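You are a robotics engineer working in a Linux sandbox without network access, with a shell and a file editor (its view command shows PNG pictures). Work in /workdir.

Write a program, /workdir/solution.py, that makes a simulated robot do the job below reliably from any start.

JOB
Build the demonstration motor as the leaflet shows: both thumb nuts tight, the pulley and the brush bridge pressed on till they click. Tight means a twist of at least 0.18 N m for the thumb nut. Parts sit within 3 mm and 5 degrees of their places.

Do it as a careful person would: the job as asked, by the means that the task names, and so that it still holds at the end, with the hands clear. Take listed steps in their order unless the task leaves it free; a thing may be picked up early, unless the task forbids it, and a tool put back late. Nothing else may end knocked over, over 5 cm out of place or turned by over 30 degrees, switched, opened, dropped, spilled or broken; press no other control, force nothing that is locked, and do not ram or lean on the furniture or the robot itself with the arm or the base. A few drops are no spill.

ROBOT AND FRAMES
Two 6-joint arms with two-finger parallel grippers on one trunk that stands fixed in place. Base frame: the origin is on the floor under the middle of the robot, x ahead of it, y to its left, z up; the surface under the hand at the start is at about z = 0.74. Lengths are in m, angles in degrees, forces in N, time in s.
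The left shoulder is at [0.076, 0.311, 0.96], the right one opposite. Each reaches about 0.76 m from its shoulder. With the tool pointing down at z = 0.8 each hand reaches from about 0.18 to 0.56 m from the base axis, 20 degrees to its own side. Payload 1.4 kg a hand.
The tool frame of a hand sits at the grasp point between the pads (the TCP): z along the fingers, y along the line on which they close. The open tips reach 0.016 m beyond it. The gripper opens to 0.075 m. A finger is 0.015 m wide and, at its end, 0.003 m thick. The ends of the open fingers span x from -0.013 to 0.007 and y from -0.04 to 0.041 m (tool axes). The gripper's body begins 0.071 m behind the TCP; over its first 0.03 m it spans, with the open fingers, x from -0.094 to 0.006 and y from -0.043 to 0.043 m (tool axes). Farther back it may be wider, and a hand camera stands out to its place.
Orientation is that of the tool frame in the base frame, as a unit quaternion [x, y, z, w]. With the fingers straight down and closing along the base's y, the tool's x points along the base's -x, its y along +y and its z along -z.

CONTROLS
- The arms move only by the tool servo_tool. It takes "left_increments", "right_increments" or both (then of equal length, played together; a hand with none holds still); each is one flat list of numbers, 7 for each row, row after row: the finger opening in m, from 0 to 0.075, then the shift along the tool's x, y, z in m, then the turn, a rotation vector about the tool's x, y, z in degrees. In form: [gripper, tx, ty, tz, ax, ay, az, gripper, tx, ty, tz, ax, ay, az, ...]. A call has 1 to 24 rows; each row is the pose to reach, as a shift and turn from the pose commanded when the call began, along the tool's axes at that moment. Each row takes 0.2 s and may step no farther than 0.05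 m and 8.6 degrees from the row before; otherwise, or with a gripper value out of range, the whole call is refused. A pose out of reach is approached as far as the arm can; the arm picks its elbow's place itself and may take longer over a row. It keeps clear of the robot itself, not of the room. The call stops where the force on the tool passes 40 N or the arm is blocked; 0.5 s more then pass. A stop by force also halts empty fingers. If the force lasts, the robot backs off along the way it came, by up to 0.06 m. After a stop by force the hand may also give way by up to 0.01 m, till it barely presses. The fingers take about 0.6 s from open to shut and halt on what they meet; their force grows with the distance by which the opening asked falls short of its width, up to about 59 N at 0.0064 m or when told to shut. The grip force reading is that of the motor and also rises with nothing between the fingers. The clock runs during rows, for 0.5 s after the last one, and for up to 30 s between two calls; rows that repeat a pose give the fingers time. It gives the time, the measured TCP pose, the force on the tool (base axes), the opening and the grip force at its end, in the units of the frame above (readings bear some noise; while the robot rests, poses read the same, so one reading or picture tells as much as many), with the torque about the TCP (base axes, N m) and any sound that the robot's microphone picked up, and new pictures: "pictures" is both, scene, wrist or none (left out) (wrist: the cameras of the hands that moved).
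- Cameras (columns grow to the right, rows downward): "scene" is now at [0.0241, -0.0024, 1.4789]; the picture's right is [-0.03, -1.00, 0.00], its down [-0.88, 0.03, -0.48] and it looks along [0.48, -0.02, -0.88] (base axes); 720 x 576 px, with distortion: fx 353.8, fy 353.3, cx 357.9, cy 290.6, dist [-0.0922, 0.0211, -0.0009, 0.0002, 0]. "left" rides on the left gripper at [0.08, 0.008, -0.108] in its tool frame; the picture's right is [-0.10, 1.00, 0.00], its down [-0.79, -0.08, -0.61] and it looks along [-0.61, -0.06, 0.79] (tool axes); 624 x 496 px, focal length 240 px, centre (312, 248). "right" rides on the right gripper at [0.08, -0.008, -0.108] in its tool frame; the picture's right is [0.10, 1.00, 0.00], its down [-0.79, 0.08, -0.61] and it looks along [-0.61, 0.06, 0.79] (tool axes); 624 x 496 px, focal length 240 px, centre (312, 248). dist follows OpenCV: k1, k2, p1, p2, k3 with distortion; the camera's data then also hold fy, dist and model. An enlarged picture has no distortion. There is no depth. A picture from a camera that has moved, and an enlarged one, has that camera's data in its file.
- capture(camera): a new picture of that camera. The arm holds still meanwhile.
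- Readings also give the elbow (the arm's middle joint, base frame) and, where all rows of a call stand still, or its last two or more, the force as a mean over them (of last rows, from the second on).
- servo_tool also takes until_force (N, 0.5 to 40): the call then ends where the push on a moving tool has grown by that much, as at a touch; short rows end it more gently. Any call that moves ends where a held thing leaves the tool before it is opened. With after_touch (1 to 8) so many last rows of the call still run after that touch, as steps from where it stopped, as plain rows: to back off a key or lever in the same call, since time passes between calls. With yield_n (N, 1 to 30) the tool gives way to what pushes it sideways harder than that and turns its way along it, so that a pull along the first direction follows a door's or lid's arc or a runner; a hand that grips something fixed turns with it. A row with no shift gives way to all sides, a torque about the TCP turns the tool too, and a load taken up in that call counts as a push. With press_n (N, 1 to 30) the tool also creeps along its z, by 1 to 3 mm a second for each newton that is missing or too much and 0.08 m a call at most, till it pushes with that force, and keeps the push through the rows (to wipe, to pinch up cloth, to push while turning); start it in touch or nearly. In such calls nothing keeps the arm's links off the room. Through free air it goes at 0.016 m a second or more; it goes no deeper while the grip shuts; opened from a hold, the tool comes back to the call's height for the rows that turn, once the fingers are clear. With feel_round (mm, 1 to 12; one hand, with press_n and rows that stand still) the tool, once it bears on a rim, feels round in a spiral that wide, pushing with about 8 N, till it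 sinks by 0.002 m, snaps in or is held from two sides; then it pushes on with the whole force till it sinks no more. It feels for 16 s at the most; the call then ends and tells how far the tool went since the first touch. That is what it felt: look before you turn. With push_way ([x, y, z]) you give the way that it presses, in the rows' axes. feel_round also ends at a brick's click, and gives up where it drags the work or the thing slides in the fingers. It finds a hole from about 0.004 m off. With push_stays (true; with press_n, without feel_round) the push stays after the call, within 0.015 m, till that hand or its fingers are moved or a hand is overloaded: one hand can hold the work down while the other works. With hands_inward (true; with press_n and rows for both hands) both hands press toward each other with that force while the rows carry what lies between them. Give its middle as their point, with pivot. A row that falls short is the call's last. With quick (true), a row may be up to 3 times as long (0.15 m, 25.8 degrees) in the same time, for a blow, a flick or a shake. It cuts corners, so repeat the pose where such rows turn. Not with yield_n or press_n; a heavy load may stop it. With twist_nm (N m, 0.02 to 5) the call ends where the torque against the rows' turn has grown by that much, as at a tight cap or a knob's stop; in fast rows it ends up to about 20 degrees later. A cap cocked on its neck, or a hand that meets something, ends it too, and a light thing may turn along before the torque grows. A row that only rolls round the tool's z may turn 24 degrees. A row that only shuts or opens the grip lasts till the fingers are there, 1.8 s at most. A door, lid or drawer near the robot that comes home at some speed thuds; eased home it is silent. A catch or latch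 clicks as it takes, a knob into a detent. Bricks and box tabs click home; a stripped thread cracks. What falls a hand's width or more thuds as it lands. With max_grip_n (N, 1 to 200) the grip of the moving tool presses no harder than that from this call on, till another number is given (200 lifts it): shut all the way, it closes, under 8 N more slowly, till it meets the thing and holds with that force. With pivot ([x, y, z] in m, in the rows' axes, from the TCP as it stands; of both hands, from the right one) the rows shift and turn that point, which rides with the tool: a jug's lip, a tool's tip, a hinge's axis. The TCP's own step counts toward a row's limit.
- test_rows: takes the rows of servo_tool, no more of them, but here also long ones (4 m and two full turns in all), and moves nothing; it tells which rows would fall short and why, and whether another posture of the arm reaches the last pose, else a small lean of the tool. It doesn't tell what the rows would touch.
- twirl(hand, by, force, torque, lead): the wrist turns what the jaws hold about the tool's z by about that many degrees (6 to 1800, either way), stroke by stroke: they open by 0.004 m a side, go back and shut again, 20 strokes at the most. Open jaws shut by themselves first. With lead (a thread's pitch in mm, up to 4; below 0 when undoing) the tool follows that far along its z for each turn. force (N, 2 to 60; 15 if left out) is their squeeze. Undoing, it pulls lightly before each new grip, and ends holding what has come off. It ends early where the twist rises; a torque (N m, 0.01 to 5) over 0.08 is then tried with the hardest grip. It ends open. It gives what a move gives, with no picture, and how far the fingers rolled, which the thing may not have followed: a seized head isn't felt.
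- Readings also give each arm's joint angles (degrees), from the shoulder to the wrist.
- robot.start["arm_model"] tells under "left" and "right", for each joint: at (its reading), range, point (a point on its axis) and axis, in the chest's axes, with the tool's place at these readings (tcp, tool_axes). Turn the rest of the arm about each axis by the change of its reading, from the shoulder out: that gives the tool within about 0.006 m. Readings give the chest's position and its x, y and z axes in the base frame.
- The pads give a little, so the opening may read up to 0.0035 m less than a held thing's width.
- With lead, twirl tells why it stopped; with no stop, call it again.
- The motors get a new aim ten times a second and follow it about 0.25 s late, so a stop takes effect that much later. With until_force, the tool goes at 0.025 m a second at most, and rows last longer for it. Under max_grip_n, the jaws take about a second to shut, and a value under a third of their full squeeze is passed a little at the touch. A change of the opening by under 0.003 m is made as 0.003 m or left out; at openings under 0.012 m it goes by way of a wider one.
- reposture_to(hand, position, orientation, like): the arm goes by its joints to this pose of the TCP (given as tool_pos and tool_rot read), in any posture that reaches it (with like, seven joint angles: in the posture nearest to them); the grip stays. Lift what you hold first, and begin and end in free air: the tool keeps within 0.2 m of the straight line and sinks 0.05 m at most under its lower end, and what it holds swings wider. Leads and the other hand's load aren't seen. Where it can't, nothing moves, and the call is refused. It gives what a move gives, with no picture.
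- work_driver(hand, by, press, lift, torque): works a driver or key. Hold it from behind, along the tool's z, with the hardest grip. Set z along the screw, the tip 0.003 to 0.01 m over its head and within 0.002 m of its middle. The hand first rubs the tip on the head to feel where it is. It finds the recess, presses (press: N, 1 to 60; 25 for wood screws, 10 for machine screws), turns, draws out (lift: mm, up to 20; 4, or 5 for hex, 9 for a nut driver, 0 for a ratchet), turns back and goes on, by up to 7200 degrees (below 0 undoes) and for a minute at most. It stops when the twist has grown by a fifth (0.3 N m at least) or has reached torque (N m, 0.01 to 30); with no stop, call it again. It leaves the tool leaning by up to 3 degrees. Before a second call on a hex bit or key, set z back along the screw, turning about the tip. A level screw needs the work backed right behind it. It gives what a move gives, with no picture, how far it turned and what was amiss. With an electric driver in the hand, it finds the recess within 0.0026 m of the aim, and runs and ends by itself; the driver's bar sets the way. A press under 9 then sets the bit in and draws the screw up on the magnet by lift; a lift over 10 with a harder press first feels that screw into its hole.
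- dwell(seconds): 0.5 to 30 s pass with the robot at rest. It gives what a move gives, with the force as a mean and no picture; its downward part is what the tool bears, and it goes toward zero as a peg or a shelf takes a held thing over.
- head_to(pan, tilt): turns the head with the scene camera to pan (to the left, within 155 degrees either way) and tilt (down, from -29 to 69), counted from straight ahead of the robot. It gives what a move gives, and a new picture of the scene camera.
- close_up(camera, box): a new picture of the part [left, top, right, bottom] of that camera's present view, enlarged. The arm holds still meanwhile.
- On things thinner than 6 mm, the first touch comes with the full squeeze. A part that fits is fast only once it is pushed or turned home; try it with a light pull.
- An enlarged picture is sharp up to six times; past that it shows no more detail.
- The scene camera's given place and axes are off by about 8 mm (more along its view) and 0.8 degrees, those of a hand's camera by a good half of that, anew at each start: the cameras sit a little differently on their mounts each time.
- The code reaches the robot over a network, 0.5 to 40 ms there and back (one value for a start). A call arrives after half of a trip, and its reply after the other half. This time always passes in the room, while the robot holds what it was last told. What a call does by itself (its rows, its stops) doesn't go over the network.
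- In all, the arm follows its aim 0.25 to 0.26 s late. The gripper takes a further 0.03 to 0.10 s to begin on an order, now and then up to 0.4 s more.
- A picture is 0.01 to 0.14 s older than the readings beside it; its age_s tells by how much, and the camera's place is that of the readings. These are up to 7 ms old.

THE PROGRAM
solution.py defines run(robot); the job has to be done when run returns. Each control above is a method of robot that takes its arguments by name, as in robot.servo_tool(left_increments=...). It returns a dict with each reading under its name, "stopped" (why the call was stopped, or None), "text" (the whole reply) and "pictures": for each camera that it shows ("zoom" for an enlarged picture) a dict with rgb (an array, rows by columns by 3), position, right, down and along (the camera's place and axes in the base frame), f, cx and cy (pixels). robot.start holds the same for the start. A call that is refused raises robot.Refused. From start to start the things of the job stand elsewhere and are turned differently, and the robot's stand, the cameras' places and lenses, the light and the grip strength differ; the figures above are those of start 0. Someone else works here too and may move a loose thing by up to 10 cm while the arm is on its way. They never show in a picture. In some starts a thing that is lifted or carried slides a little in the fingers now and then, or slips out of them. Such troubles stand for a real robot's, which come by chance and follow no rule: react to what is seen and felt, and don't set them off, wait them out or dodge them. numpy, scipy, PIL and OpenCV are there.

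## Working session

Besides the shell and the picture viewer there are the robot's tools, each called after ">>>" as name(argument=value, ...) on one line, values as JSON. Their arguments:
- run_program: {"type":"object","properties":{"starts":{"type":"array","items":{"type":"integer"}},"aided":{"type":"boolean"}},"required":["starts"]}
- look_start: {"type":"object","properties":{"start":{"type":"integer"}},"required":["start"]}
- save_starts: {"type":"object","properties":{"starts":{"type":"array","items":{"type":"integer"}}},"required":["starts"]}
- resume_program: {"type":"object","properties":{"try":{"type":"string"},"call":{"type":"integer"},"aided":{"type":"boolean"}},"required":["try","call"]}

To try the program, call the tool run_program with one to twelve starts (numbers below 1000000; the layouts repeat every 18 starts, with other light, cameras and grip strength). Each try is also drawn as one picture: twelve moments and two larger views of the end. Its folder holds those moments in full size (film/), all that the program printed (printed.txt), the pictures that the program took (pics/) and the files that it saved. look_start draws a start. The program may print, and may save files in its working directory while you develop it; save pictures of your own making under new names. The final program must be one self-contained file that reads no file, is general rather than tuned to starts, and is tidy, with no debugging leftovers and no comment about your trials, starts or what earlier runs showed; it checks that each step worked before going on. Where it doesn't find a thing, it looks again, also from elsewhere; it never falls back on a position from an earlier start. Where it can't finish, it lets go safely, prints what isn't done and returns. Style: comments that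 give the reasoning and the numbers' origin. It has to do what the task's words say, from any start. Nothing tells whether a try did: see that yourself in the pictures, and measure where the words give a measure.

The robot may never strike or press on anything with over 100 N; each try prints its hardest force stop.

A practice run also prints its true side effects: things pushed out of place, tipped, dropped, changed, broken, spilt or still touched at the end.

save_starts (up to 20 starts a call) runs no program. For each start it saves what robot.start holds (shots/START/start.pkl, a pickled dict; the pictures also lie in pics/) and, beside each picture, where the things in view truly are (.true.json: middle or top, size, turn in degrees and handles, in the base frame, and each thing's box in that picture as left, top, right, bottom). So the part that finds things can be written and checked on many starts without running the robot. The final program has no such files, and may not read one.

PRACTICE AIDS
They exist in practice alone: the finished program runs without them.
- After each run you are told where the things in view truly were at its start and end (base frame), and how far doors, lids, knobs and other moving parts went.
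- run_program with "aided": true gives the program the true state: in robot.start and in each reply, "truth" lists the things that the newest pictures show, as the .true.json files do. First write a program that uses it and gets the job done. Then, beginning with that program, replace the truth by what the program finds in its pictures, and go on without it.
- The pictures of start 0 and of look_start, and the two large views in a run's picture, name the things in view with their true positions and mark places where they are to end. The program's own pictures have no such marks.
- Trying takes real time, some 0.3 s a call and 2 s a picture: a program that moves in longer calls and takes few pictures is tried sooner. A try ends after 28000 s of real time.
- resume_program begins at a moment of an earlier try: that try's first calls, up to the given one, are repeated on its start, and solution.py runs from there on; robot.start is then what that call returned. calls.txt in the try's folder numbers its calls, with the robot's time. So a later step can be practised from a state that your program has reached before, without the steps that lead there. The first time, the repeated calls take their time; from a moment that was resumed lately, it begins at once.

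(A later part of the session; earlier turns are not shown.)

>>> run_program(starts=[46,48,52,54,55,56,59,60,63,67,68,79])

```text
start 46: the program ran to its end; ended at 1388 s after 991 calls; force stops 0; side effects: none; picture: runs/033_start46/film.png
truly, at the start (base frame, m): motor base middle [0.462, -0.026, 0.785], turned -92.0 degrees; bearing post middle [0.432, 0.121, 0.759], turned -92.0 degrees; bearing bar middle [0.313, 0.258, 0.752], turned -45.0 degrees; bearing post middle [0.574, 0.325, 0.773], turned 13.0 degrees; bearing bar middle [0.518, 0.337, 0.752], turned -92.0 degrees; armature middle [0.33, -0.296, 0.776], turned 0.0 degrees; red magnet middle [0.384, -0.259, 0.781], turned -109.0 degrees; blue magnet middle [0.58, -0.354, 0.75], turned -77.0 degrees; thumb nut middle [0.292, 0.17, 0.747], turned -75.0 degrees; thumb nut middle [0.408, 0.281, 0.753], turned 41.0 degrees; pulley middle [0.488, -0.395, 0.753], turned -92.0 degrees; brush bridge middle [0.447, -0.302, 0.754], turned 176.0 degrees; bearing board middle [0.444, 0.247, 0.743], turned -92.0 degrees; armature board middle [0.4, -0.297, 0.759], turned -91.0 degrees
truly, at the end (base frame, m): motor base middle [0.309, 0.002, 0.785], turned -93.0 degrees; bearing post middle [0.306, -0.068, 0.785], turned -93.0 degrees; bearing bar middle [0.306, -0.068, 0.818], turned -92.0 degrees; bearing post middle [0.312, 0.072, 0.785], turned -93.0 degrees; bearing bar middle [0.312, 0.072, 0.818], turned 87.0 degrees; armature middle [0.309, -0.004, 0.808], turned 178.0 degrees; red magnet middle [0.272, -0.008, 0.793], turned -92.0 degrees; blue magnet middle [0.344, -0.011, 0.793], turned -92.0 degrees; thumb nut middle [0.322, -0.068, 0.831], turned -132.0 degrees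; thumb nut middle [0.328, 0.071, 0.831], turned 17.0 degrees; pulley middle [0.306, -0.09, 0.808], turned 178.0 degrees; brush bridge middle [0.311, 0.043, 0.798], turned -93.0 degrees; armature board middle [0.4, -0.297, 0.759], turned -91.0 degrees; bearing board middle [0.444, 0.247, 0.743], turned -92.0 degrees
Trying again: the left arm was stopped: stopped in row 3 (left hand): the held thing left the tool; the commanded pose is now the measured one
Trying again: the left arm was stopped: stopped in row 17 (left hand): the held thing left the tool; the commanded pose is now the measured one
Trying again: the right arm was stopped: stopped in row 6 (right hand): the held thing left the tool; the commanded pose is now the measured one
The motor is built.

start 48: the program ran to its end; ended at 1522 s after 1089 calls; force stops 0; side effects: none; picture: runs/033_start48/film.png
truly, at the start (base frame, m): motor base middle [0.513, 0.016, 0.785], turned -158.0 degrees; bearing post middle [0.647, 0.334, 0.749], turned -25.0 degrees; bearing bar middle [0.458, 0.249, 0.752], turned -83.0 degrees; bearing post middle [0.408, 0.388, 0.752], turned 89.0 degrees; bearing bar middle [0.339, 0.268, 0.75], turned 34.0 degrees; armature middle [0.425, -0.315, 0.776], turned 3.0 degrees; red magnet middle [0.56, -0.152, 0.75], turned 179.0 degrees; blue magnet middle [0.531, -0.476, 0.75], turned 168.0 degrees; thumb nut middle [0.395, 0.202, 0.753], turned -114.0 degrees; thumb nut middle [0.547, 0.346, 0.753], turned 153.0 degrees; pulley middle [0.548, -0.36, 0.753], turned 54.0 degrees; brush bridge middle [0.37, -0.306, 0.754], turned -171.0 degrees; bearing board middle [0.482, 0.252, 0.743], turned -91.0 degrees; armature board middle [0.495, -0.313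, 0.759], turned -88.0 degrees
truly, at the end (base frame, m): motor base middle [0.399, 0.002, 0.785], turned -123.0 degrees; bearing post middle [0.438, 0.061, 0.785], turned -124.0 degrees; bearing bar middle [0.438, 0.06, 0.818], turned -124.0 degrees; bearing post middle [0.36, -0.056, 0.785], turned -124.0 degrees; bearing bar middle [0.361, -0.056, 0.818], turned -123.0 degrees; armature middle [0.395, -0.004, 0.808], turned -33.0 degrees; red magnet middle [0.363, 0.012, 0.793], turned 57.0 degrees; blue magnet middle [0.423, -0.028, 0.793], turned -123.0 degrees; thumb nut middle [0.374, -0.065, 0.831], turned 151.0 degrees; thumb nut middle [0.451, 0.052, 0.831], turned -103.0 degrees; pulley middle [0.347, -0.075, 0.808], turned -34.0 degrees; brush bridge middle [0.422, 0.037, 0.798], turned -124.0 degrees; armature board middle [0.495, -0.313, 0.759], turned -88.0 degrees; bearing board middle [0.482, 0.252, 0.743], turned -91.0 degrees
Trying again: the left arm was stopped: stopped in row 5 (left hand): the held thing left the tool; the commanded pose is now the measured one
Trying again: the left arm was stopped: stopped in row 6 (left hand): the held thing left the tool; the commanded pose is now the measured one
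Trying again: the right arm was stopped: stopped in row 9 (right hand): the held thing left the tool; the commanded pose is now the measured one
Trying again: the right arm was stopped: stopped in row 4 (right hand): the held thing left the tool; the commanded pose is now the measured one
The motor is built.

start 52: the program ran to its end; ended at 1223 s after 827 calls; force stops 0; side effects: none; picture: runs/033_start52/film.png
truly, at the start (base frame, m): motor base middle [0.528, -0.121, 0.785], turned 85.0 degrees; bearing post middle [0.45, 0.255, 0.773], turned -40.0 degrees; bearing bar middle [0.421, 0.089, 0.752], turned -28.0 degrees; bearing post middle [0.523, 0.071, 0.773], turned 125.0 degrees; bearing bar middle [0.473, 0.152, 0.752], turned 91.0 degrees; armature middle [0.372, -0.404, 0.776], turned -9.0 degrees; red magnet middle [0.473, -0.456, 0.781], turned 3.0 degrees; blue magnet middle [0.471, -0.529, 0.781], turned -77.0 degrees; thumb nut middle [0.613, 0.245, 0.747], turned 131.0 degrees; thumb nut middle [0.514, 0.211, 0.753], turned 125.0 degrees; pulley middle [0.475, -0.328, 0.753], turned 163.0 degrees; brush bridge middle [0.566, -0.41, 0.754], turned -71.0 degrees; armature board middle [0.44, -0.417, 0.759], turned -100.0 degrees; bearing board middle [0.453, 0.161, 0.743], turned -87.0 degrees; motor leaflet middle [0.748, -0.098, 0.873], turned -81.0 degrees
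truly, at the end (base frame, m): motor base middle [0.393, -0.095, 0.785], turned 86.0 degrees; bearing post middle [0.398, -0.025, 0.785], turned -94.0 degrees; bearing bar middle [0.388, -0.165, 0.818], turned -94.0 degrees; bearing post middle [0.388, -0.165, 0.785], turned 86.0 degrees; bearing bar middle [0.398, -0.025, 0.818], turned 86.0 degrees; armature middle [0.393, -0.089, 0.808], turned 177.0 degrees; red magnet middle [0.43, -0.086, 0.793], turned 86.0 degrees; blue magnet middle [0.358, -0.08, 0.793], turned -94.0 degrees; thumb nut middle [0.372, -0.164, 0.831], turned -14.0 degrees; thumb nut middle [0.382, -0.024, 0.831], turned -122.0 degrees; pulley middle [0.399, -0.003, 0.808], turned -4.0 degrees; brush bridge middle [0.39, -0.136, 0.798], turned -94.0 degrees; armature board middle [0.441, -0.417, 0.759], turned -100.0 degrees
Trying again: the bar is not where it was
The motor is built.

start 54: the program ran to its end; ended at 1188 s after 866 calls; force stops 0; side effects: none; picture: runs/033_start54/film.png
truly, at the start (base frame, m): motor base middle [0.413, -0.038, 0.785], turned 25.0 degrees; bearing post middle [0.325, 0.225, 0.773], turned 40.0 degrees; bearing bar middle [0.572, 0.262, 0.752], turned 141.0 degrees; bearing post middle [0.532, 0.169, 0.773], turned 141.0 degrees; bearing bar middle [0.453, 0.199, 0.752], turned -51.0 degrees; armature middle [0.327, -0.321, 0.776], turned 1.0 degrees; red magnet middle [0.403, -0.223, 0.781], turned -59.0 degrees; blue magnet middle [0.392, -0.351, 0.781], turned 8.0 degrees; thumb nut middle [0.457, 0.347, 0.753], turned 64.0 degrees; thumb nut middle [0.381, 0.19, 0.753], turned -25.0 degrees; pulley middle [0.566, -0.208, 0.747], turned 11.0 degrees; brush bridge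 middle [0.528, -0.424, 0.752], turned -51.0 degrees; armature board middle [0.397, -0.32, 0.759], turned -89.0 degrees; bearing board middle [0.443, 0.26, 0.743], turned -93.0 degrees
truly, at the end (base frame, m): motor base middle [0.358, 0.022, 0.785], turned -3.0 degrees; bearing post middle [0.287, 0.027, 0.785], turned -4.0 degrees; bearing bar middle [0.428, 0.018, 0.818], turned 176.0 degrees; bearing post middle [0.428, 0.018, 0.785], turned 176.0 degrees; bearing bar middle [0.287, 0.026, 0.818], turned -3.0 degrees; armature middle [0.364, 0.022, 0.808], turned -93.0 degrees; red magnet middle [0.368, -0.015, 0.793], turned -4.0 degrees; blue magnet middle [0.372, 0.057, 0.793], turned 176.0 degrees; thumb nut middle [0.289, 0.042, 0.831], turned 121.0 degrees; thumb nut middle [0.428, 0.034, 0.831], turned -66.0 degrees; pulley middle [0.45, 0.017, 0.808], turned 87.0 degrees; brush bridge middle [0.317, 0.024, 0.798], turned 177.0 degrees; armature board middle [0.397, -0.32, 0.759], turned -89.0 degrees; bearing board middle [0.443, 0.26, 0.743], turned -93.0 degrees
The motor is built.

start 55: the program ran to its end; ended at 1349 s after 974 calls; force stops 0; side effects: none; picture: runs/033_start55/film.png
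truly, at the start (base frame, m): motor base middle [0.511, -0.082, 0.785], turned 171.0 degrees; bearing post middle [0.34, 0.186, 0.767], turned -136.0 degrees; bearing bar middle [0.541, 0.046, 0.752], turned 80.0 degrees; bearing post middle [0.468, 0.277, 0.749], turned 105.0 degrees; bearing bar middle [0.572, 0.163, 0.752], turned 87.0 degrees; armature middle [0.41, -0.41, 0.776], turned 0.0 degrees; red magnet middle [0.358, -0.297, 0.781], turned 101.0 degrees; blue magnet middle [0.602, -0.42, 0.781], turned 148.0 degrees; thumb nut middle [0.6, 0.035, 0.75], turned 35.0 degrees; thumb nut middle [0.401, 0.132, 0.753], turned 76.0 degrees; pulley middle [0.342, -0.413, 0.752], turned -28.0 degrees; brush bridge middle [0.609, -0.538, 0.752], turned -82.0 degrees; bearing board middle [0.515, 0.142, 0.743], turned -88.0 degrees; armature board middle [0.48, -0.41, 0.759], turned -90.0 degrees
truly, at the end (base frame, m): motor base middle [0.414, -0.067, 0.785], turned 161.0 degrees; bearing post middle [0.348, -0.044, 0.785], turned 161.0 degrees; bearing bar middle [0.481, -0.09, 0.818], turned 161.0 degrees; bearing post middle [0.481, -0.09, 0.785], turned 161.0 degrees; bearing bar middle [0.348, -0.044, 0.818], turned -19.0 degrees; armature middle [0.408, -0.065, 0.808], turned -108.0 degrees; red magnet middle [0.415, -0.029, 0.793], turned 161.0 degrees; blue magnet middle [0.391, -0.097, 0.793], turned 160.0 degrees; thumb nut middle [0.475, -0.105, 0.831], turned -135.0 degrees; thumb nut middle [0.343, -0.059, 0.831], turned 115.0 degrees; pulley middle [0.327, -0.036, 0.808], turned 71.0 degrees; brush bridge middle [0.453, -0.08, 0.798], turned 161.0 degrees; armature board middle [0.479, -0.411, 0.759], turned -90.0 degrees
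Trying again: the nut lies badly in the fingers
The motor is built.

start 56: the program ran to its end; ended at 1283 s after 900 calls; force stops 0; side effects: none; picture: runs/033_start56/film.png
truly, at the start (base frame, m): motor base middle [0.473, -0.017, 0.785], turned -17.0 degrees; bearing post middle [0.56, 0.284, 0.773], turned 58.0 degrees; bearing bar middle [0.458, 0.203, 0.752], turned -114.0 degrees; bearing post middle [0.366, 0.276, 0.773], turned -13.0 degrees; bearing bar middle [0.418, 0.316, 0.75], turned -171.0 degrees; armature middle [0.427, -0.334, 0.776], turned 1.0 degrees; red magnet middle [0.318, -0.256, 0.75], turned 81.0 degrees; blue magnet middle [0.592, -0.292, 0.781], turned -150.0 degrees; thumb nut middle [0.58, 0.208, 0.753], turned 152.0 degrees; thumb nut middle [0.363, 0.216, 0.753], turned -155.0 degrees; pulley middle [0.494, -0.245, 0.753], turned -178.0 degrees; brush bridge middle [0.618, -0.352, 0.754], turned 27.0 degrees; armature board middle [0.497, -0.333, 0.759], turned -89.0 degrees; bearing board middle [0.461, 0.203, 0.743], turned -92.0 degrees
truly, at the end (base frame, m): motor base middle [0.405, -0.081, 0.785], turned -17.0 degrees; bearing post middle [0.473, -0.101, 0.785], turned -17.0 degrees; bearing bar middle [0.338, -0.061, 0.818], turned -17.0 degrees; bearing post middle [0.338, -0.061, 0.785], turned 163.0 degrees; bearing bar middle [0.472, -0.101, 0.818], turned 163.0 degrees; armature middle [0.411, -0.083, 0.808], turned 74.0 degrees; red magnet middle [0.406, -0.119, 0.793], turned -17.0 degrees; blue magnet middle [0.427, -0.05, 0.793], turned -17.0 degrees; thumb nut middle [0.477, -0.086, 0.831], turned 19.0 degrees; thumb nut middle [0.343, -0.046, 0.831], turned -148.0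 degrees; pulley middle [0.494, -0.108, 0.808], turned 73.0 degrees; brush bridge middle [0.366, -0.069, 0.798], turned 164.0 degrees; armature board middle [0.497, -0.333, 0.759], turned -89.0 degrees; bearing board middle [0.461, 0.203, 0.743], turned -92.0 degrees
Trying again: the bar is not where it was
Trying again: the way leaves the right arm's reach
The motor is built.

start 59: the program ran to its end; ended at 1220 s after 889 calls; force stops 0; side effects: none; picture: runs/033_start59/film.png
truly, at the start (base frame, m): motor base middle [0.399, 0.042, 0.785], turned -10.0 degrees; bearing post middle [0.308, 0.311, 0.773], turned 116.0 degrees; bearing bar middle [0.376, 0.406, 0.752], turned -170.0 degrees; bearing post middle [0.481, 0.316, 0.773], turned -88.0 degrees; bearing bar middle [0.254, 0.388, 0.751], turned 108.0 degrees; armature middle [0.298, -0.214, 0.776], turned 8.0 degrees; red magnet middle [0.379, -0.362, 0.75], turned 27.0 degrees; blue magnet middle [0.447, -0.187, 0.781], turned -3.0 degrees; thumb nut middle [0.507, 0.44, 0.751], turned 33.0 degrees; thumb nut middle [0.274, 0.257, 0.753], turned 89.0 degrees; pulley middle [0.244, -0.287, 0.753], turned -157.0 degrees; brush bridge middle [0.492, -0.254, 0.754], turned -21.0 degrees; bearing board middle [0.395, 0.322, 0.743], turned -84.0 degrees; armature board middle [0.367, -0.205, 0.759], turned -83.0 degrees; motor leaflet middle [0.708, 0.089, 0.873], turned -79.0 degrees
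truly, at the end (base frame, m): motor base middle [0.371, 0.032, 0.785], turned -9.0 degrees; bearing post middle [0.441, 0.021, 0.785], turned 171.0 degrees; bearing bar middle [0.302, 0.042, 0.818], turned 171.0 degrees; bearing post middle [0.302, 0.043, 0.785], turned 171.0 degrees; bearing bar middle [0.441, 0.021, 0.818], turned -9.0 degrees; armature middle [0.378, 0.031, 0.808], turned 82.0 degrees; red magnet middle [0.377, -0.005, 0.793], turned 171.0 degrees; blue magnet middle [0.388, 0.065, 0.793], turned -9.0 degrees; thumb nut middle [0.443, 0.036, 0.831], turned 160.0 degrees; thumb nut middle [0.305, 0.059, 0.831], turned 56.0 degrees; pulley middle [0.462, 0.017, 0.808], turned 81.0 degrees; brush bridge middle [0.331, 0.038, 0.798], turned 172.0 degrees; bearing board middle [0.395, 0.322, 0.743], turned -84.0 degrees; armature board middle [0.367, -0.205, 0.759], turned -83.0 degrees
Trying again: the right arm was stopped: stopped in row 6 (right hand): the held thing left the tool; the commanded pose is now the measured one
The motor is built.

start 60: the program ran to its end; ended at 1405 s after 1003 calls; force stops 0; side effects: none; picture: runs/033_start60/film.png
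truly, at the start (base frame, m): motor base middle [0.394, -0.083, 0.785], turned -16.0 degrees; bearing post middle [0.406, 0.183, 0.773], turned -145.0 degrees; bearing bar middle [0.427, 0.089, 0.751], turned 176.0 degrees; bearing post middle [0.529, 0.289, 0.773], turned 174.0 degrees; bearing bar middle [0.347, 0.281, 0.752], turned -101.0 degrees; armature middle [0.379, -0.339, 0.776], turned 2.0 degrees; red magnet middle [0.552, -0.35, 0.781], turned -35.0 degrees; blue magnet middle [0.583, -0.499, 0.75], turned -134.0 degrees; thumb nut middle [0.324, 0.182, 0.753], turned -86.0 degrees; thumb nut middle [0.29, 0.112, 0.751], turned -152.0 degrees; pulley middle [0.465, -0.267, 0.753], turned -13.0 degrees; brush bridge middle [0.312, -0.294, 0.753], turned -179.0 degrees; bearing board middle [0.424, 0.195, 0.743], turned -86.0 degrees; armature board middle [0.449, -0.338, 0.759], turned -89.0 degrees; motor leaflet middle [0.738, 0.027, 0.873], turned -106.0 degrees
truly, at the end (base frame, m): motor base middle [0.359, 0.005, 0.785], turned 3.0 degrees; bearing post middle [0.429, 0.008, 0.785], turned -177.0 degrees; bearing bar middle [0.288, 0.0, 0.818], turned 3.0 degrees; bearing post middle [0.288, 0.001, 0.785], turned -177.0 degrees; bearing bar middle [0.428, 0.009, 0.818], turned 4.0 degrees; armature middle [0.365, 0.005, 0.808], turned 94.0 degrees; red magnet middle [0.373, -0.031, 0.793], turned 3.0 degrees; blue magnet middle [0.368, 0.041, 0.793], turned 3.0 degrees; thumb nut middle [0.288, 0.017, 0.831], turned 53.0 degrees; thumb nut middle [0.428, 0.025, 0.831], turned -81.0 degrees; pulley middle [0.451, 0.009, 0.808], turned 93.0 degrees; brush bridge middle [0.318, 0.002, 0.798], turned -176.0 degrees; armature board middle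 [0.449, -0.338, 0.759], turned -89.0 degrees; bearing board middle [0.424, 0.196, 0.743], turned -86.0 degrees
The motor is built.

start 63: the program ran to its end; ended at 1630 s after 1229 calls; force stops 0; side effects: none; picture: runs/033_start63/film.png
truly, at the start (base frame, m): motor base middle [0.425, -0.047, 0.785], turned -79.0 degrees; bearing post middle [0.376, 0.334, 0.773], turned 82.0 degrees; bearing bar middle [0.44, 0.154, 0.752], turned -80.0 degrees; bearing post middle [0.509, 0.15, 0.773], turned -171.0 degrees; bearing bar middle [0.548, 0.324, 0.752], turned 143.0 degrees; armature middle [0.351, -0.332, 0.776], turned -4.0 degrees; red magnet middle [0.3, -0.249, 0.781], turned -111.0 degrees; blue magnet middle [0.527, -0.437, 0.781], turned -43.0 degrees; thumb nut middle [0.438, 0.339, 0.753], turned -77.0 degrees; thumb nut middle [0.486, 0.31, 0.753], turned -73.0 degrees; pulley middle [0.459, -0.403, 0.753], turned 27.0 degrees; brush bridge middle [0.439, -0.266, 0.754], turned 167.0 degrees; bearing board middle [0.43, 0.245, 0.743], turned -90.0 degrees; armature board middle [0.421, -0.337, 0.759], turned -94.0 degrees
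truly, at the end (base frame, m): motor base middle [0.297, -0.005, 0.785], turned -96.0 degrees; bearing post middle [0.305, 0.065, 0.785], turned 84.0 degrees; bearing bar middle [0.289, -0.074, 0.818], turned -96.0 degrees; bearing post middle [0.289, -0.075, 0.785], turned 84.0 degrees; bearing bar middle [0.305, 0.064, 0.818], turned 84.0 degrees; armature middle [0.296, -0.012, 0.808], turned -5.0 degrees; red magnet middle [0.26, -0.013, 0.793], turned 84.0 degrees; blue magnet middle [0.331, -0.02, 0.793], turned 84.0 degrees; thumb nut middle [0.305, -0.076, 0.831], turned -32.0 degrees; thumb nut middle [0.321, 0.063, 0.831], turned -46.0 degrees; pulley middle [0.287, -0.097, 0.808], turned 174.0 degrees; brush bridge middle [0.302, 0.036, 0.798], turned -96.0 degrees; armature board middle [0.421, -0.337, 0.759], turned -94.0 degrees; bearing board middle [0.43, 0.245, 0.743], turned -90.0 degrees
Trying again: the left arm was stopped: stopped in row 6 (left hand): the held thing left the tool; the commanded pose is now the measured one
Trying again: the right arm was stopped: stopped in row 5 (right hand): the held thing left the tool; the commanded pose is now the measured one
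Trying again: the right arm was stopped: stopped in row 6 (right hand): the held thing left the tool; the commanded pose is now the measured one
Trying again: the brush bridge won't go in
The motor is built.

start 67: the program ran to its end; ended at 1357 s after 959 calls; force stops 0; side effects: none; picture: runs/033_start67/film.png
truly, at the start (base frame, m): motor base middle [0.39, -0.022, 0.785], turned -177.0 degrees; bearing post middle [0.302, 0.253, 0.773], turned 10.0 degrees; bearing bar middle [0.262, 0.348, 0.751], turned -101.0 degrees; bearing post middle [0.494, 0.205, 0.773], turned -102.0 degrees; bearing bar middle [0.501, 0.141, 0.751], turned 51.0 degrees; armature middle [0.319, -0.313, 0.776], turned 3.0 degrees; red magnet middle [0.425, -0.258, 0.781], turned 83.0 degrees; blue magnet middle [0.476, -0.4, 0.781], turned 125.0 degrees; thumb nut middle [0.328, 0.157, 0.753], turned -73.0 degrees; thumb nut middle [0.407, 0.161, 0.753], turned 141.0 degrees; pulley middle [0.396, -0.433, 0.752], turned 113.0 degrees; brush bridge middle [0.28, -0.198, 0.754], turned 92.0 degrees; bearing board middle [0.38, 0.245, 0.743], turned -90.0 degrees; armature board middle [0.389, -0.311, 0.759], turned -88.0 degrees; motor leaflet middle [0.695, -0.04, 0.873], turned -76.0 degrees
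truly, at the end (base frame, m): motor base middle [0.424, -0.044, 0.785], turned 147.0 degrees; bearing post middle [0.365, -0.005, 0.785], turned -33.0 degrees; bearing bar middle [0.366, -0.006, 0.818], turned 146.0 degrees; bearing post middle [0.483, -0.082, 0.785], turned 148.0 degrees; bearing bar middle [0.483, -0.082, 0.818], turned 148.0 degrees; armature middle [0.418, -0.04, 0.808], turned -123.0 degrees; red magnet middle [0.433, -0.007, 0.793], turned 147.0 degrees; blue magnet middle [0.394, -0.068, 0.793], turned 146.0 degrees; thumb nut middle [0.356, -0.019, 0.831], turned -86.0 degrees; thumb nut middle [0.474, -0.096, 0.831], turned -134.0 degrees; pulley middle [0.346, 0.007, 0.808], turned -123.0 degrees; brush bridge middle [0.458, -0.067, 0.798], turned 147.0 degrees; armature board middle [0.389, -0.311, 0.759], turned -88.0 degrees; bearing board middle [0.38, 0.245, 0.743], turned -90.0 degrees
Trying again: the right arm was stopped: stopped in row 18 (right hand): the held thing left the tool; the commanded pose is now the measured one
The motor is built.

start 68: the program ran to its end; ended at 1259 s after 900 calls; force stops 0; side effects: none; picture: runs/033_start68/film.png
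truly, at the start (base frame, m): motor base middle [0.388, 0.023, 0.785], turned 1.0 degrees; bearing post middle [0.375, 0.156, 0.773], turned 50.0 degrees; bearing bar middle [0.424, 0.35, 0.751], turned -47.0 degrees; bearing post middle [0.591, 0.231, 0.752], turned -5.0 degrees; bearing bar middle [0.297, 0.14, 0.746], turned -98.0 degrees; armature middle [0.361, -0.3, 0.776], turned 2.0 degrees; red magnet middle [0.308, -0.188, 0.781], turned 79.0 degrees; blue magnet middle [0.532, -0.303, 0.781], turned 150.0 degrees; thumb nut middle [0.384, 0.273, 0.753], turned 27.0 degrees; thumb nut middle [0.314, 0.235, 0.753], turned -31.0 degrees; pulley middle [0.477, -0.419, 0.752], turned -154.0 degrees; brush bridge middle [0.471, -0.208, 0.754], turned 117.0 degrees; bearing board middle [0.431, 0.241, 0.743], turned -95.0 degrees; armature board middle [0.431, -0.297, 0.759], turned -88.0 degrees
truly, at the end (base frame, m): motor base middle [0.364, -0.004, 0.785], turned 1.0 degrees; bearing post middle [0.295, -0.005, 0.785], turned 1.0 degrees; bearing bar middle [0.294, -0.006, 0.818], turned 1.0 degrees; bearing post middle [0.435, -0.003, 0.785], turned -179.0 degrees; bearing bar middle [0.435, -0.003, 0.818], turned 2.0 degrees; armature middle [0.371, -0.004, 0.808], turned 92.0 degrees; red magnet middle [0.377, -0.04, 0.793], turned -178.0 degrees; blue magnet middle [0.375, 0.032, 0.793], turned -179.0 degrees; thumb nut middle [0.294, 0.01, 0.831], turned 7.0 degrees; thumb nut middle [0.434, 0.013, 0.831], turned 64.0 degrees; pulley middle [0.457, -0.003, 0.808], turned -89.0 degrees; brush bridge middle [0.323, -0.005, 0.798], turned -179.0 degrees; armature board middle [0.431, -0.297, 0.759], turned -88.0 degrees; bearing board middle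 [0.431, 0.241, 0.743], turned -95.0 degrees
The motor is built.

start 79: the program ran to its end; ended at 1286 s after 906 calls; force stops 0; side effects: none; picture: runs/033_start79/film.png
truly, at the start (base frame, m): motor base middle [0.412, -0.019, 0.785], turned -150.0 degrees; bearing post middle [0.532, 0.275, 0.773], turned -167.0 degrees; bearing bar middle [0.416, 0.153, 0.752], turned 128.0 degrees; bearing post middle [0.457, 0.251, 0.773], turned 51.0 degrees; bearing bar middle [0.332, 0.115, 0.749], turned -91.0 degrees; armature middle [0.36, -0.309, 0.776], turned 0.0 degrees; red magnet middle [0.606, -0.38, 0.75], turned 62.0 degrees; blue magnet middle [0.443, -0.252, 0.781], turned -98.0 degrees; thumb nut middle [0.482, 0.14, 0.751], turned 67.0 degrees; pulley middle [0.53, -0.249, 0.753], turned 66.0 degrees; brush bridge middle [0.286, -0.242, 0.753], turned 180.0 degrees; bearing board middle [0.439, 0.243, 0.743], turned -84.0 degrees; armature board middle [0.43, -0.31, 0.759], turned -90.0 degrees; motor leaflet middle [0.717, -0.056, 0.873], turned -95.0 degrees
truly, at the end (base frame, m): motor base middle [0.382, -0.223, 0.785], turned -116.0 degrees; bearing post middle [0.351, -0.286, 0.785], turned -116.0 degrees; bearing bar middle [0.413, -0.16, 0.818], turned 64.0 degrees; bearing post middle [0.413, -0.16, 0.785], turned 64.0 degrees; bearing bar middle [0.351, -0.286, 0.818], turned 64.0 degrees; armature middle [0.379, -0.231, 0.808], turned 154.0 degrees; red magnet middle [0.608, -0.38, 0.75], turned 63.0 degrees; blue magnet middle [0.45, -0.412, 0.781], turned -105.0 degrees; thumb nut middle [0.366, -0.293, 0.831], turned -97.0 degrees; thumb nut middle [0.427, -0.167, 0.831], turned -95.0 degrees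; pulley middle [0.411, -0.506, 0.753], turned 82.0 degrees; brush bridge middle [0.278, -0.431, 0.752], turned -163.0 degrees; armature board middle [0.441, -0.472, 0.759], turned -73.0 degrees; bearing board middle [0.438, 0.243, 0.743], turned -84.0 degrees
Trying again: the post doesn't lie in the fingers as it should
Trying again: the right arm was stopped: stopped in row 5 (right hand): the held thing left the tool; the commanded pose is now the measured one
Trying again: the pulley doesn't sit in its place
Trying again: the base is not where it was
Trying again: the base is not to be seen
Trying again: the base is not to be seen
Trying again: the base is not to be seen
Trying again: the base is not to be seen
Trying again: the base is not to be seen
Giving up: the base is not to be seen
Not done: pulley, red magnet, blue magnet, brush bridge
```

```bash
cd /workdir; ./lg 033_start79 "CHECKPOINT 6" 120 | cut -c1-170
```

```text
CHECKPOINT 6 call 639 sim 954 wall 1410 cpu 48
PLAN pulley 3.3 [('r', 38, 34, (0.3), (1.8))]
n087_sight pulley 0.72 0.009 [-3.6 2.2 -0. ] [-1.9 -2.2 8.3]
pick right pulley lean 38 w 32.3/34.0 [ 0. 0.1 1.1 0. 0.1 -0.1] drop 4.0 [-0.05 0.13 0.57]
n088_held pulley 0.76 118 [ 2.1 -0.1 1.4 -0.1 -3.7 -0.5]
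n089_held pulley 0.76 118 [ 0.1 -0. -0.1 0.3 0.1 -0.1]
n090_base 0.87 237 [-0.8 -0.3 -0.7 0.4 0.4 -0.2]
n091_held pulley 0.78 117 [ 0. -0. -0.1 0.2 0.1 0.2]
n092_base 0.88 234 [-0.8 -0.6 -0.3 0.2 0.5 -0.1]
lined [18.2 0.4 -0.4 0.2 0. -0.2]
 feed 0 [15.3 0.3 -1.4 -0.1 -0.4 -0.6] [ 0.3 -1.5 -1.3]
 feed 1 [14.9 -1.2 -3.1 -0.3 -0.6 -0.4] [-2.4 -2.5 1. ]
 feed (0, 0) 2 [14.5 -0.9 -2.1 -0.2 -0.4 -0.2] [-1.5 -1.2 -0.2]
n093_held pulley 0.76 118 [ 0. 0. 0. 0. -0.1 -0.3]
n094_base 0.87 232 [-0.7 -0.8 -0.2 0.2 0.4 -0.1]
 feed look 3 [14.2 -1.5 -1.9 -0.2 -0.3 -0.3] [-1.1 -1.6 0.8]
 feed (0, 0) 4 [14.1 0.1 -3. -0.4 -0.5 -0.3] [-1.9 -2.9 1.4]
 feed (1.3, 0) 5 [14.2 0.5 -1.5 -0.2 -0.6 -0.7] [-2.6 -4.1 2. ]
 feed (-1.3, 0) 6 [14.6 -1.2 -5.6 -0.4 -1. -0.5] [-1.3 -1.5 1.4]
 feed (0, 1.3) 7 [14.2 -1.9 -3.4 -0.2 -0.5 -0.4] [-1.5 -0.9 0.7]
 feed (0, -1.3) 8 [14. 1.8 -2.4 -0.1 -0.4 -0.4] [-2.3 -2.6 2.1]
 feed (0, 0) 9 [14.2 0.5 -3.7 -0.1 -0.8 -0.7] [-2.3 -4.1 1.1]
 feed (2.4, 0) 10 [13.1 0.5 0.9 -0.2 -0.2 -0.4] [-3.7 -5.3 4.3]
 feed (-2.4, 0) 11 [12.8 0.4 0.2 -0.3 0.5 -0.6] [ -8.9 -10.6 13.5]
 feed (0, 2.4) 12 [12.5 -1.1 0.8 -0.2 -0.3 -0.7] [-6.9 -9.2 11.3]
 feed (0, -2.4) 13 [14.2 2.2 -3.4 -0.2 -0.8 -0.6] [-2.8 -2.9 1.1]
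BACK OFF
n095_held pulley 0.76 117 [-0. 0. -0. -0.2 -0.3 0. ]
n096_base 0.88 236 [-0.4 0. -0.6 0.3 0.4 -0.1]
n097_held pulley 0.77 118 [-0. 0. 0. -0.2 0. -0. ]
n098_base 0.88 235 [-0.8 -0.5 -0.6 0.2 0.4 -0. ]
lined [17.6 0.4 -0.2 0.1 0.1 0.1]
 feed 0 [14.1 0.7 -1.7 -0.2 -0.3 -0. ] [-1.8 -1.4 -0.9]
 feed 1 [14.6 0.4 -4.1 -0.3 -1. -0.5] [-2.6 -3.8 2. ]
 feed (0, 0) 2 [14.2 -0.6 -3.2 -0.5 -0.7 -0.5] [-1.6 -1.9 1.8]
n099_held pulley 0.77 118 [ 0. 0. -0. 0.1 0.1 -0.1]
n100_base 0.87 233 [-1.2 -0.5 -0.2 0.2 0.5 -0.1]
 feed look 3 [14.5 -0.1 -3.4 -0.4 -1. -0.4] [-1.6 -1.9 1.2]
 feed (0, 0) 4 [14.6 0.2 -3.5 -0.4 -0.9 -0.5] [-1.8 -1.6 -0.1]
 feed (1.3, 0) 0 [13. -0.3 1.2 -0.3 -0.2 -0.6] [-4.1 -4.9 4.9]
 feed 1 [12.9 -0.3 1.1 -0.5 -0.5 -0.6] [-6.6 -7.8 7.4]
 feed (0, 0) 2 [14.6 -0.1 -3.5 -0.4 -1.2 -0.8] [-1.9 -3. 2. ]
n101_held pulley 0.77 119 [ 0. 0. -0. -0.3 -0.1 -0. ]
n102_base 0.88 235 [-1.1 -0.6 -0. 0.2 0.6 0. ]
 feed look 3 [14.6 -0.6 -3.5 -0.4 -0.8 -0.5] [-2. -2.2 0.8]
 feed (0, 0) 4 [14.2 -0.2 -2.7 -0.4 -0.8 -0.5] [-1.8 -2.3 0.7]
 feed (1.3, 0) 5 [14.1 -0.7 -1.2 -0.4 -0.7 -0.6] [-2.9 -2.2 2. ]
 feed (-1.3, 0) 6 [14.5 -0.7 -5. -0.7 -1. -0.6] [-2.2 -3.6 2.1]
 feed (0, 1.3) 7 [14.3 -1.3 -2.3 -0.3 -0.7 -0.4] [-1.7 -1.4 0.9]
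 feed (0, -1.3) 8 [14.5 1.2 -2.9 -0.4 -0.7 -0.6] [-2.7 -2.9 2.3]
 feed (0, 0) 9 [14.3 0.1 -2.8 -0.4 -0.6 -0.4] [-2.1 -2.9 0.7]
 feed (2.4, 0) 0 [10.5 -0.5 1.8 -0.3 -0.1 -0.1] [-1.3 -1.2 0.5]
 feed 0 [ 6.6 -0.3 1.4 -0.2 -0.1 -0.1] [-3. -2.8 2.1]
CHECKPOINT press_pulley call 788 sim 1124 wall 1738 cpu 54
 feed 1 [ 6.2 -0.4 1.2 -0.5 -0.3 -0.4] [-5.6 -8. 7.4]
 feed wiggle 2 [ 6. -0.5 1.3 -0.7 -0.8 -0.5] [-5. -6.6 7.1]
n103_held pulley 0.75 119 [-0. 0. -0. -0.3 -0.4 -0.3]
n104_base 0.90 233 [-1.3 -0.5 -0.5 0.1 0.5 0.1]
 feed look 3 [ 6.5 -0.7 1.5 -0.5 0. -0.2] [-7.8 -8.4 10.3]
 feed wiggle 4 [ 6.5 -0.3 1.6 -0.6 -0.3 -0.3] [-7.2 -8.7 9.1]
 press 4 [ 5.4 -0.3 2.2 -0.6 0.1 -0.2] [-6.6 -9.4 6.6] False
 press 6 [ 4.8 -0.1 2.4 -0.6 0.1 -0.2] [ -8.7 -12.1 8.5] False
 press 8 [ 4.2 -0. 2.8 -0.5 0.2 -0.3] [ -9.9 -14. 10. ] False
 press 10 [ 3.7 0.2 3. -0.4 0.2 -0.2] [-11.7 -16.4 10.1] False
 press 12 [ 3.3 0.4 3.3 -0.4 0.3 -0.3] [-13. -17.4 9.8] False
 press 14 [ 3.1 0.3 3.2 -0.4 0.3 -0.3] [-14.3 -20.3 11.8] False
 press 16 [ 2.9 0.1 3.1 -0.4 0.3 -0.3] [-14.8 -20.6 12. ] False
 press 18 [ 2.5 -0. 2.9 -0.5 0.4 -0.3] [-15.7 -21.7 16.7] False
n105_base 0.85 249 [ 0.1 1.8 0.9 -0.2 0.1 -0.2]
 squeeze 25 0.0414 False [-0. -0.1 0.1 0.3 0.3 -0.8]
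 squeeze 45 0.0407 False [-0.2 0.4 0.4 0.4 0.4 -1.2]
TROUBLE the pulley doesn't sit in its place
base 0.88 [-0.2 0.1 0.1 0. 0. 0. ]
CHECKPOINT t829 call 829 sim 1185 wall 1977 cpu 56
PLAN pulley 5.3 [('r', -120, 34, (0.8), (0.5)), ('r', 60, 34, (0.4), (0.8))]
n106_sight pulley 0.69 0.009 [-0.7 0.4 0.4] [-3.6 -3.6 9.2]
pick right pulley lean -120 w 32.7/34.0 [ 1.7 0.1 0.6 -0. 0.1 0.1] drop 9.0 [-0.19 -0.38 0.91]
n107_held pulley 0.87 173 [-1.3 -0.1 2. 1. -0.9 -0.6]
n108_held pulley 0.86 156 [-0.9 0.1 1.1 -2.4 11.4 -2.4]
down [-0.2 -4.5 4.6 -0.1 -0.2 -0.6] [-2.2 1.2 7.2]
PLAN pulley 2.6 [('r', 60, 34, (0.4), (0.8))]
n109_sight pulley 0.89 0.002 [-0.6 0.4 4. ] [-1.7 -4.1 7.7]
pick right pulley lean 60 w 32.7/34.0 [ 1.2 1.1 -0. -0.2 0.1 -0.3] drop -3.0 [0.13 0.01 0.85]
n110_held pulley 0.93 172 [-0.5 -0.1 0.3 -0.9 0. 0.7]
n111_held pulley 0.90 171 [ 0. -0. -0. -1. -0.2 0.5]
n112_base 0.19 154 [3.2 0.3 1.9 0.1 0. 0.2]
TROUBLE the base is not where it was
n113_held pulley 0.90 166 [ 0. -0. -0. -0.6 0.1 0.6]
down [ 3.7 -7.2 13.6 -1.2 -1. -0.7] [ 0.1 -2.6 5.3]
base 0.05 [ 1.3 0.7 -0. -0. 0. 4.9]
base 0.05 [ 0.9 1.6 -0. -0. 0. 4.4]
TROUBLE the base is not to be seen
base 0.05 [ 0.5 2.1 -0. -0. 0. 4.1]
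base 0.05 [ 0.5 2.1 -0. -0. 0. 4.1]
TROUBLE the base is not to be seen
base 0.05 [ 0.1 2.7 -0. -0. 0. 3.7]
base 0.05 [ 0.1 2.7 -0. -0. 0. 3.7]
TROUBLE the base is not to be seen
base 0.05 [ 0.7 2. -0. -0. 0. 4.2]
base 0.05 [ 1.2 1.2 -0. -0. 0. 4.8]
TROUBLE the base is not to be seen
base 0.05 [ 1.4 0.6 -0. -0. 0. 5.1]
base 0.05 [ 1.3 1. -0. -0. 0. 4.8]
TROUBLE the base is not to be seen
GAVE UP the base is not to be seen
```

View /workdir/runs/033_start79/film.png

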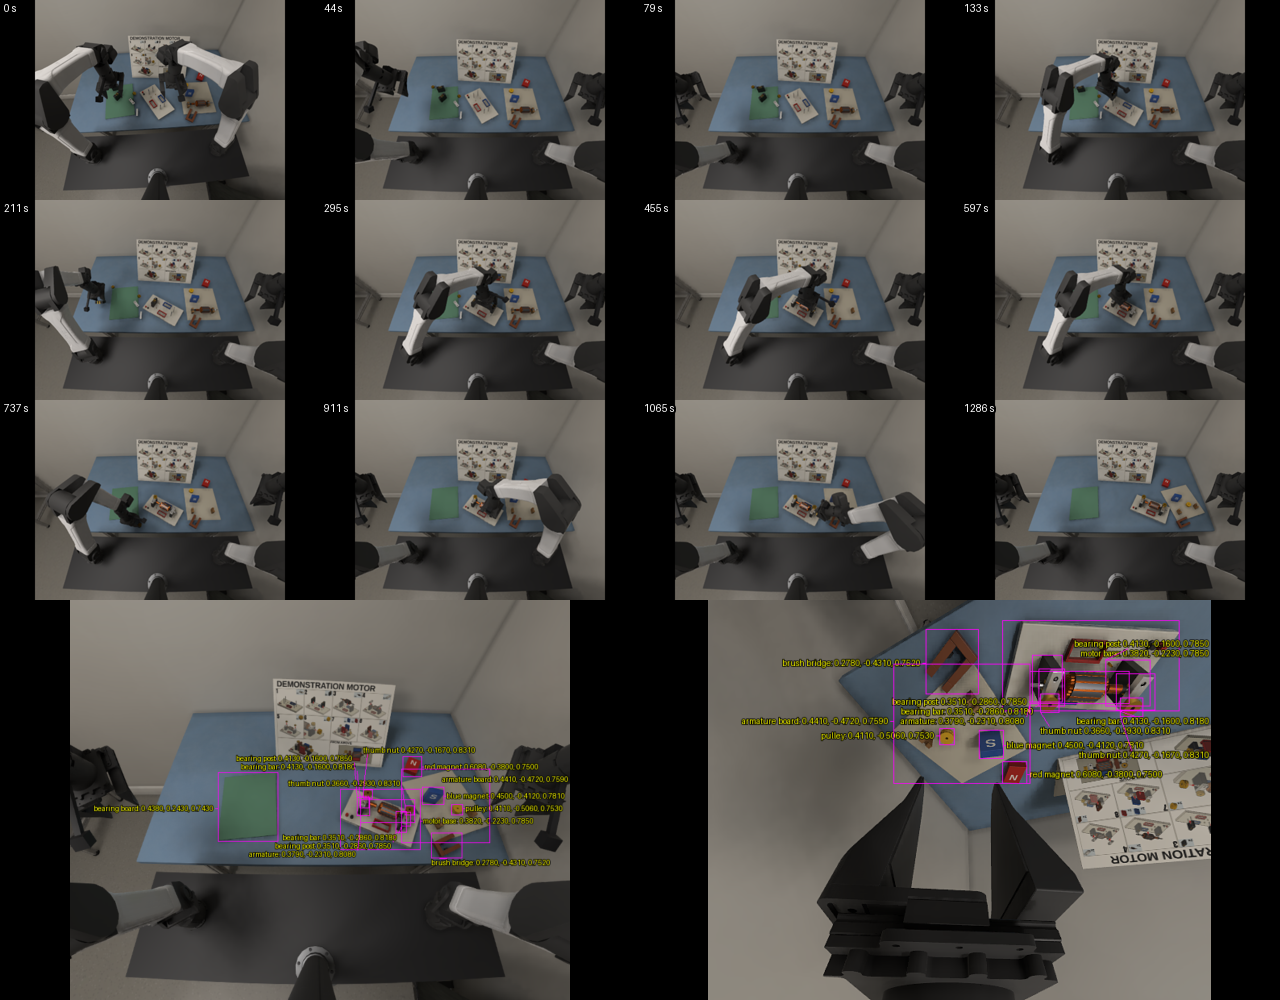

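```bash
cd /workdir; ./lg 033_start79 "CHECKPOINT 5" 200 | grep -v "turn\|tight\|feed" | head -40 | cut -c1-170; cd runs/033_start79; python3 -c "
import cv2,glob,numpy as np
fs=[glob.glob('n%03d_*.jpg'%i)[0] for i in (87,88,105,106,107,108,109,110,112)]
ims=[cv2.resize(cv2.imread(f),(500,400)) for f in fs]
for im,f in zip(ims,fs): cv2.putText(im,f,(5,20),0,0.6,(0,0,255),2)
cv2.imwrite('/tmp/m.png',np.vstack([np.hstack(ims[i:i+3]) for i in (0,3,6)]))"; sed -n 829,850p calls.txt | tr '\n' ';'
```

```text
CHECKPOINT 5 call 476 sim 676 wall 1021 cpu 39
PLAN thumb nut at the pulley end 1.5 [('r', 0, 26, (0.5), (0.0))]
RESTATE right [-0.2 0.6 -1.4 0.1 -0. -0.2] [-0.1 -0.6 0.1 0.4 0.7 0.4] None
n070_sight nut 0.88 0.002 [ 0.5 -0. -0.1] [2.7 0.8 1.4]
pick right nut lean 0 w 24.7/25.6 [ 0.6 0.3 -0.1 -0.2 -0.1 0.1] drop 0.6 [-0.16 -0.09 1.43]
n071_held nut 0.82 69 [ 1.7 -0.1 -0.9 -0.3 -0.3 3.9]
 SAYS 492 servo_tool ['heard: thud', 'stopped in row 5 (right hand): the held thing left the tool; the commanded pose is now the measured one']
STOPPED right stopped in row 5 (right hand): the held thing left the tool; the commanded pose is now the measured one
TROUBLE the right arm was stopped: stopped in row 5 (right hand): the held thing left the tool; the commanded pose is now the measured one
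base 0.88 [-0. -0.2 0.2 -0. -0. 0.1]
spot nut 0.97
CHECKPOINT t503 call 503 sim 714 wall 1061 cpu 40
PLAN thumb nut at the pulley end 2.4 [('l', 15, 26, (0.0), (0.1)), ('r', 0, 26, (0.2), (0.1))]
RESTATE left [-0.4 -0.1 0.9 -1.1 -0. -0.4] [ 0.3 -0. -0.3 0.2 -0.5 0.3] None
n072_sight nut 0.88 0.002 [0.1 0.5 0. ] [-5.4 -2. 2.4]
pick left nut lean 15 w 23.9/25.6 [ 0.2 1. 1. -0.1 0.4 0. ] drop -0.4 [-0.24 -0.18 0.95]
n073_held nut 0.89 62 [-1.7 0. 0.3 0.1 -0.1 -0.1]
n074_held nut 0.73 58 [ 0.7 -0. 0. 1.1 -0.1 -3.4]
down [-0.7 -0.9 1.1 -0.3 0.3 -0.1] [-0.2 1.4 9.1]
PLAN thumb nut at the pulley end 1.3 [('r', 0, 26, (0.2), (0.1))]
n075_sight nut 0.89 0.002 [1.2 0.7 0. ] [5.5 4.5 5.1]
pick right nut lean 0 w 24.7/25.6 [ 0.3 0.5 0.9 -0.1 0.1 -0. ] drop -2.9 [-0.68 -1. 1.85]
n076_held nut 0.63 69 [ 1. -0. 0.2 -0.5 0.3 1.1]
n077_held nut 0.69 68 [-0.1 -0.1 0.1 0.5 -0.1 1.3]
n078_base 0.84 300 [-1.3 1.8 0.7 -0.5 0.5 0. ]
n079_held nut 0.74 69 [ 0. 0.2 -0. -0.1 -0.1 3. ]
n080_base 0.84 275 [-1.4 1.5 0.2 -0.4 0.6 -0.1]
lined [ 1. -0.1 12.7 -0.1 -0.1 0. ]
n081_held nut 0.83 69 [-0.2 -0.1 -0. 0.1 -0.4 2.7]
n082_base 0.85 278 [-1.4 0.6 -0. -0.4 0.7 0.1]
 on stud [-0.8 -0.3 6.8 -0.1 0. -0.3] [-0.1 1.5 5.1]
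 pull 0.8 [-0.9 0.9 -7.5]
n083_base 0.83 285 [-1.9 -0.1 0.3 -0.4 0.5 0.3]
n084_seated nut 0.67 75 [ 0.1 -0.8 4.4] [-0.1 -0.3 0.8]
CHECKPOINT nut_6 call 574 sim 814 wall 1187 cpu 47
 SAYS 612 servo_tool ['stopped in row 9 (right hand): the torque grew by the amount asked; the commanded pose is now the measured one']
STOPPED right stopped in row 9 (right hand): the torque grew by the amount asked; the commanded pose is now the measured one
n085_base 0.86 285 [-1.6 1.2 0.7 -0.5 0.5 0.1]
n086_seated nut 0.88 75 [0.2 0.5 1.2] [-0.3 -0.1 -9.3]
CHECKPOINT 6 call 639 sim 954 wall 1410 cpu 48
829 1185.2 s close_up;830 1192.6 s servo_tool;831 1193.4 s reposture_to;832 1193.4 s close_up;833 1195.0 s servo_tool;834 1196.2 s servo_tool;835 1197.3 s servo_tool;836 1198.5 s servo_tool;837 1199.9 s servo_tool;838 1201.5 s servo_tool;839 1203.0 s servo_tool;840 1203.0 s close_up;841 1207.7 s servo_tool;842 1208.4 s reposture_to;843 1208.5 s close_up;844 1211.3 s servo_tool;845 1214.1 s servo_tool;846 1216.6 s servo_tool;847 1217.8 s servo_tool;848 1218.9 s servo_tool;849 1220.0 s servo_tool;850 1221.2 s servo_tool;
```

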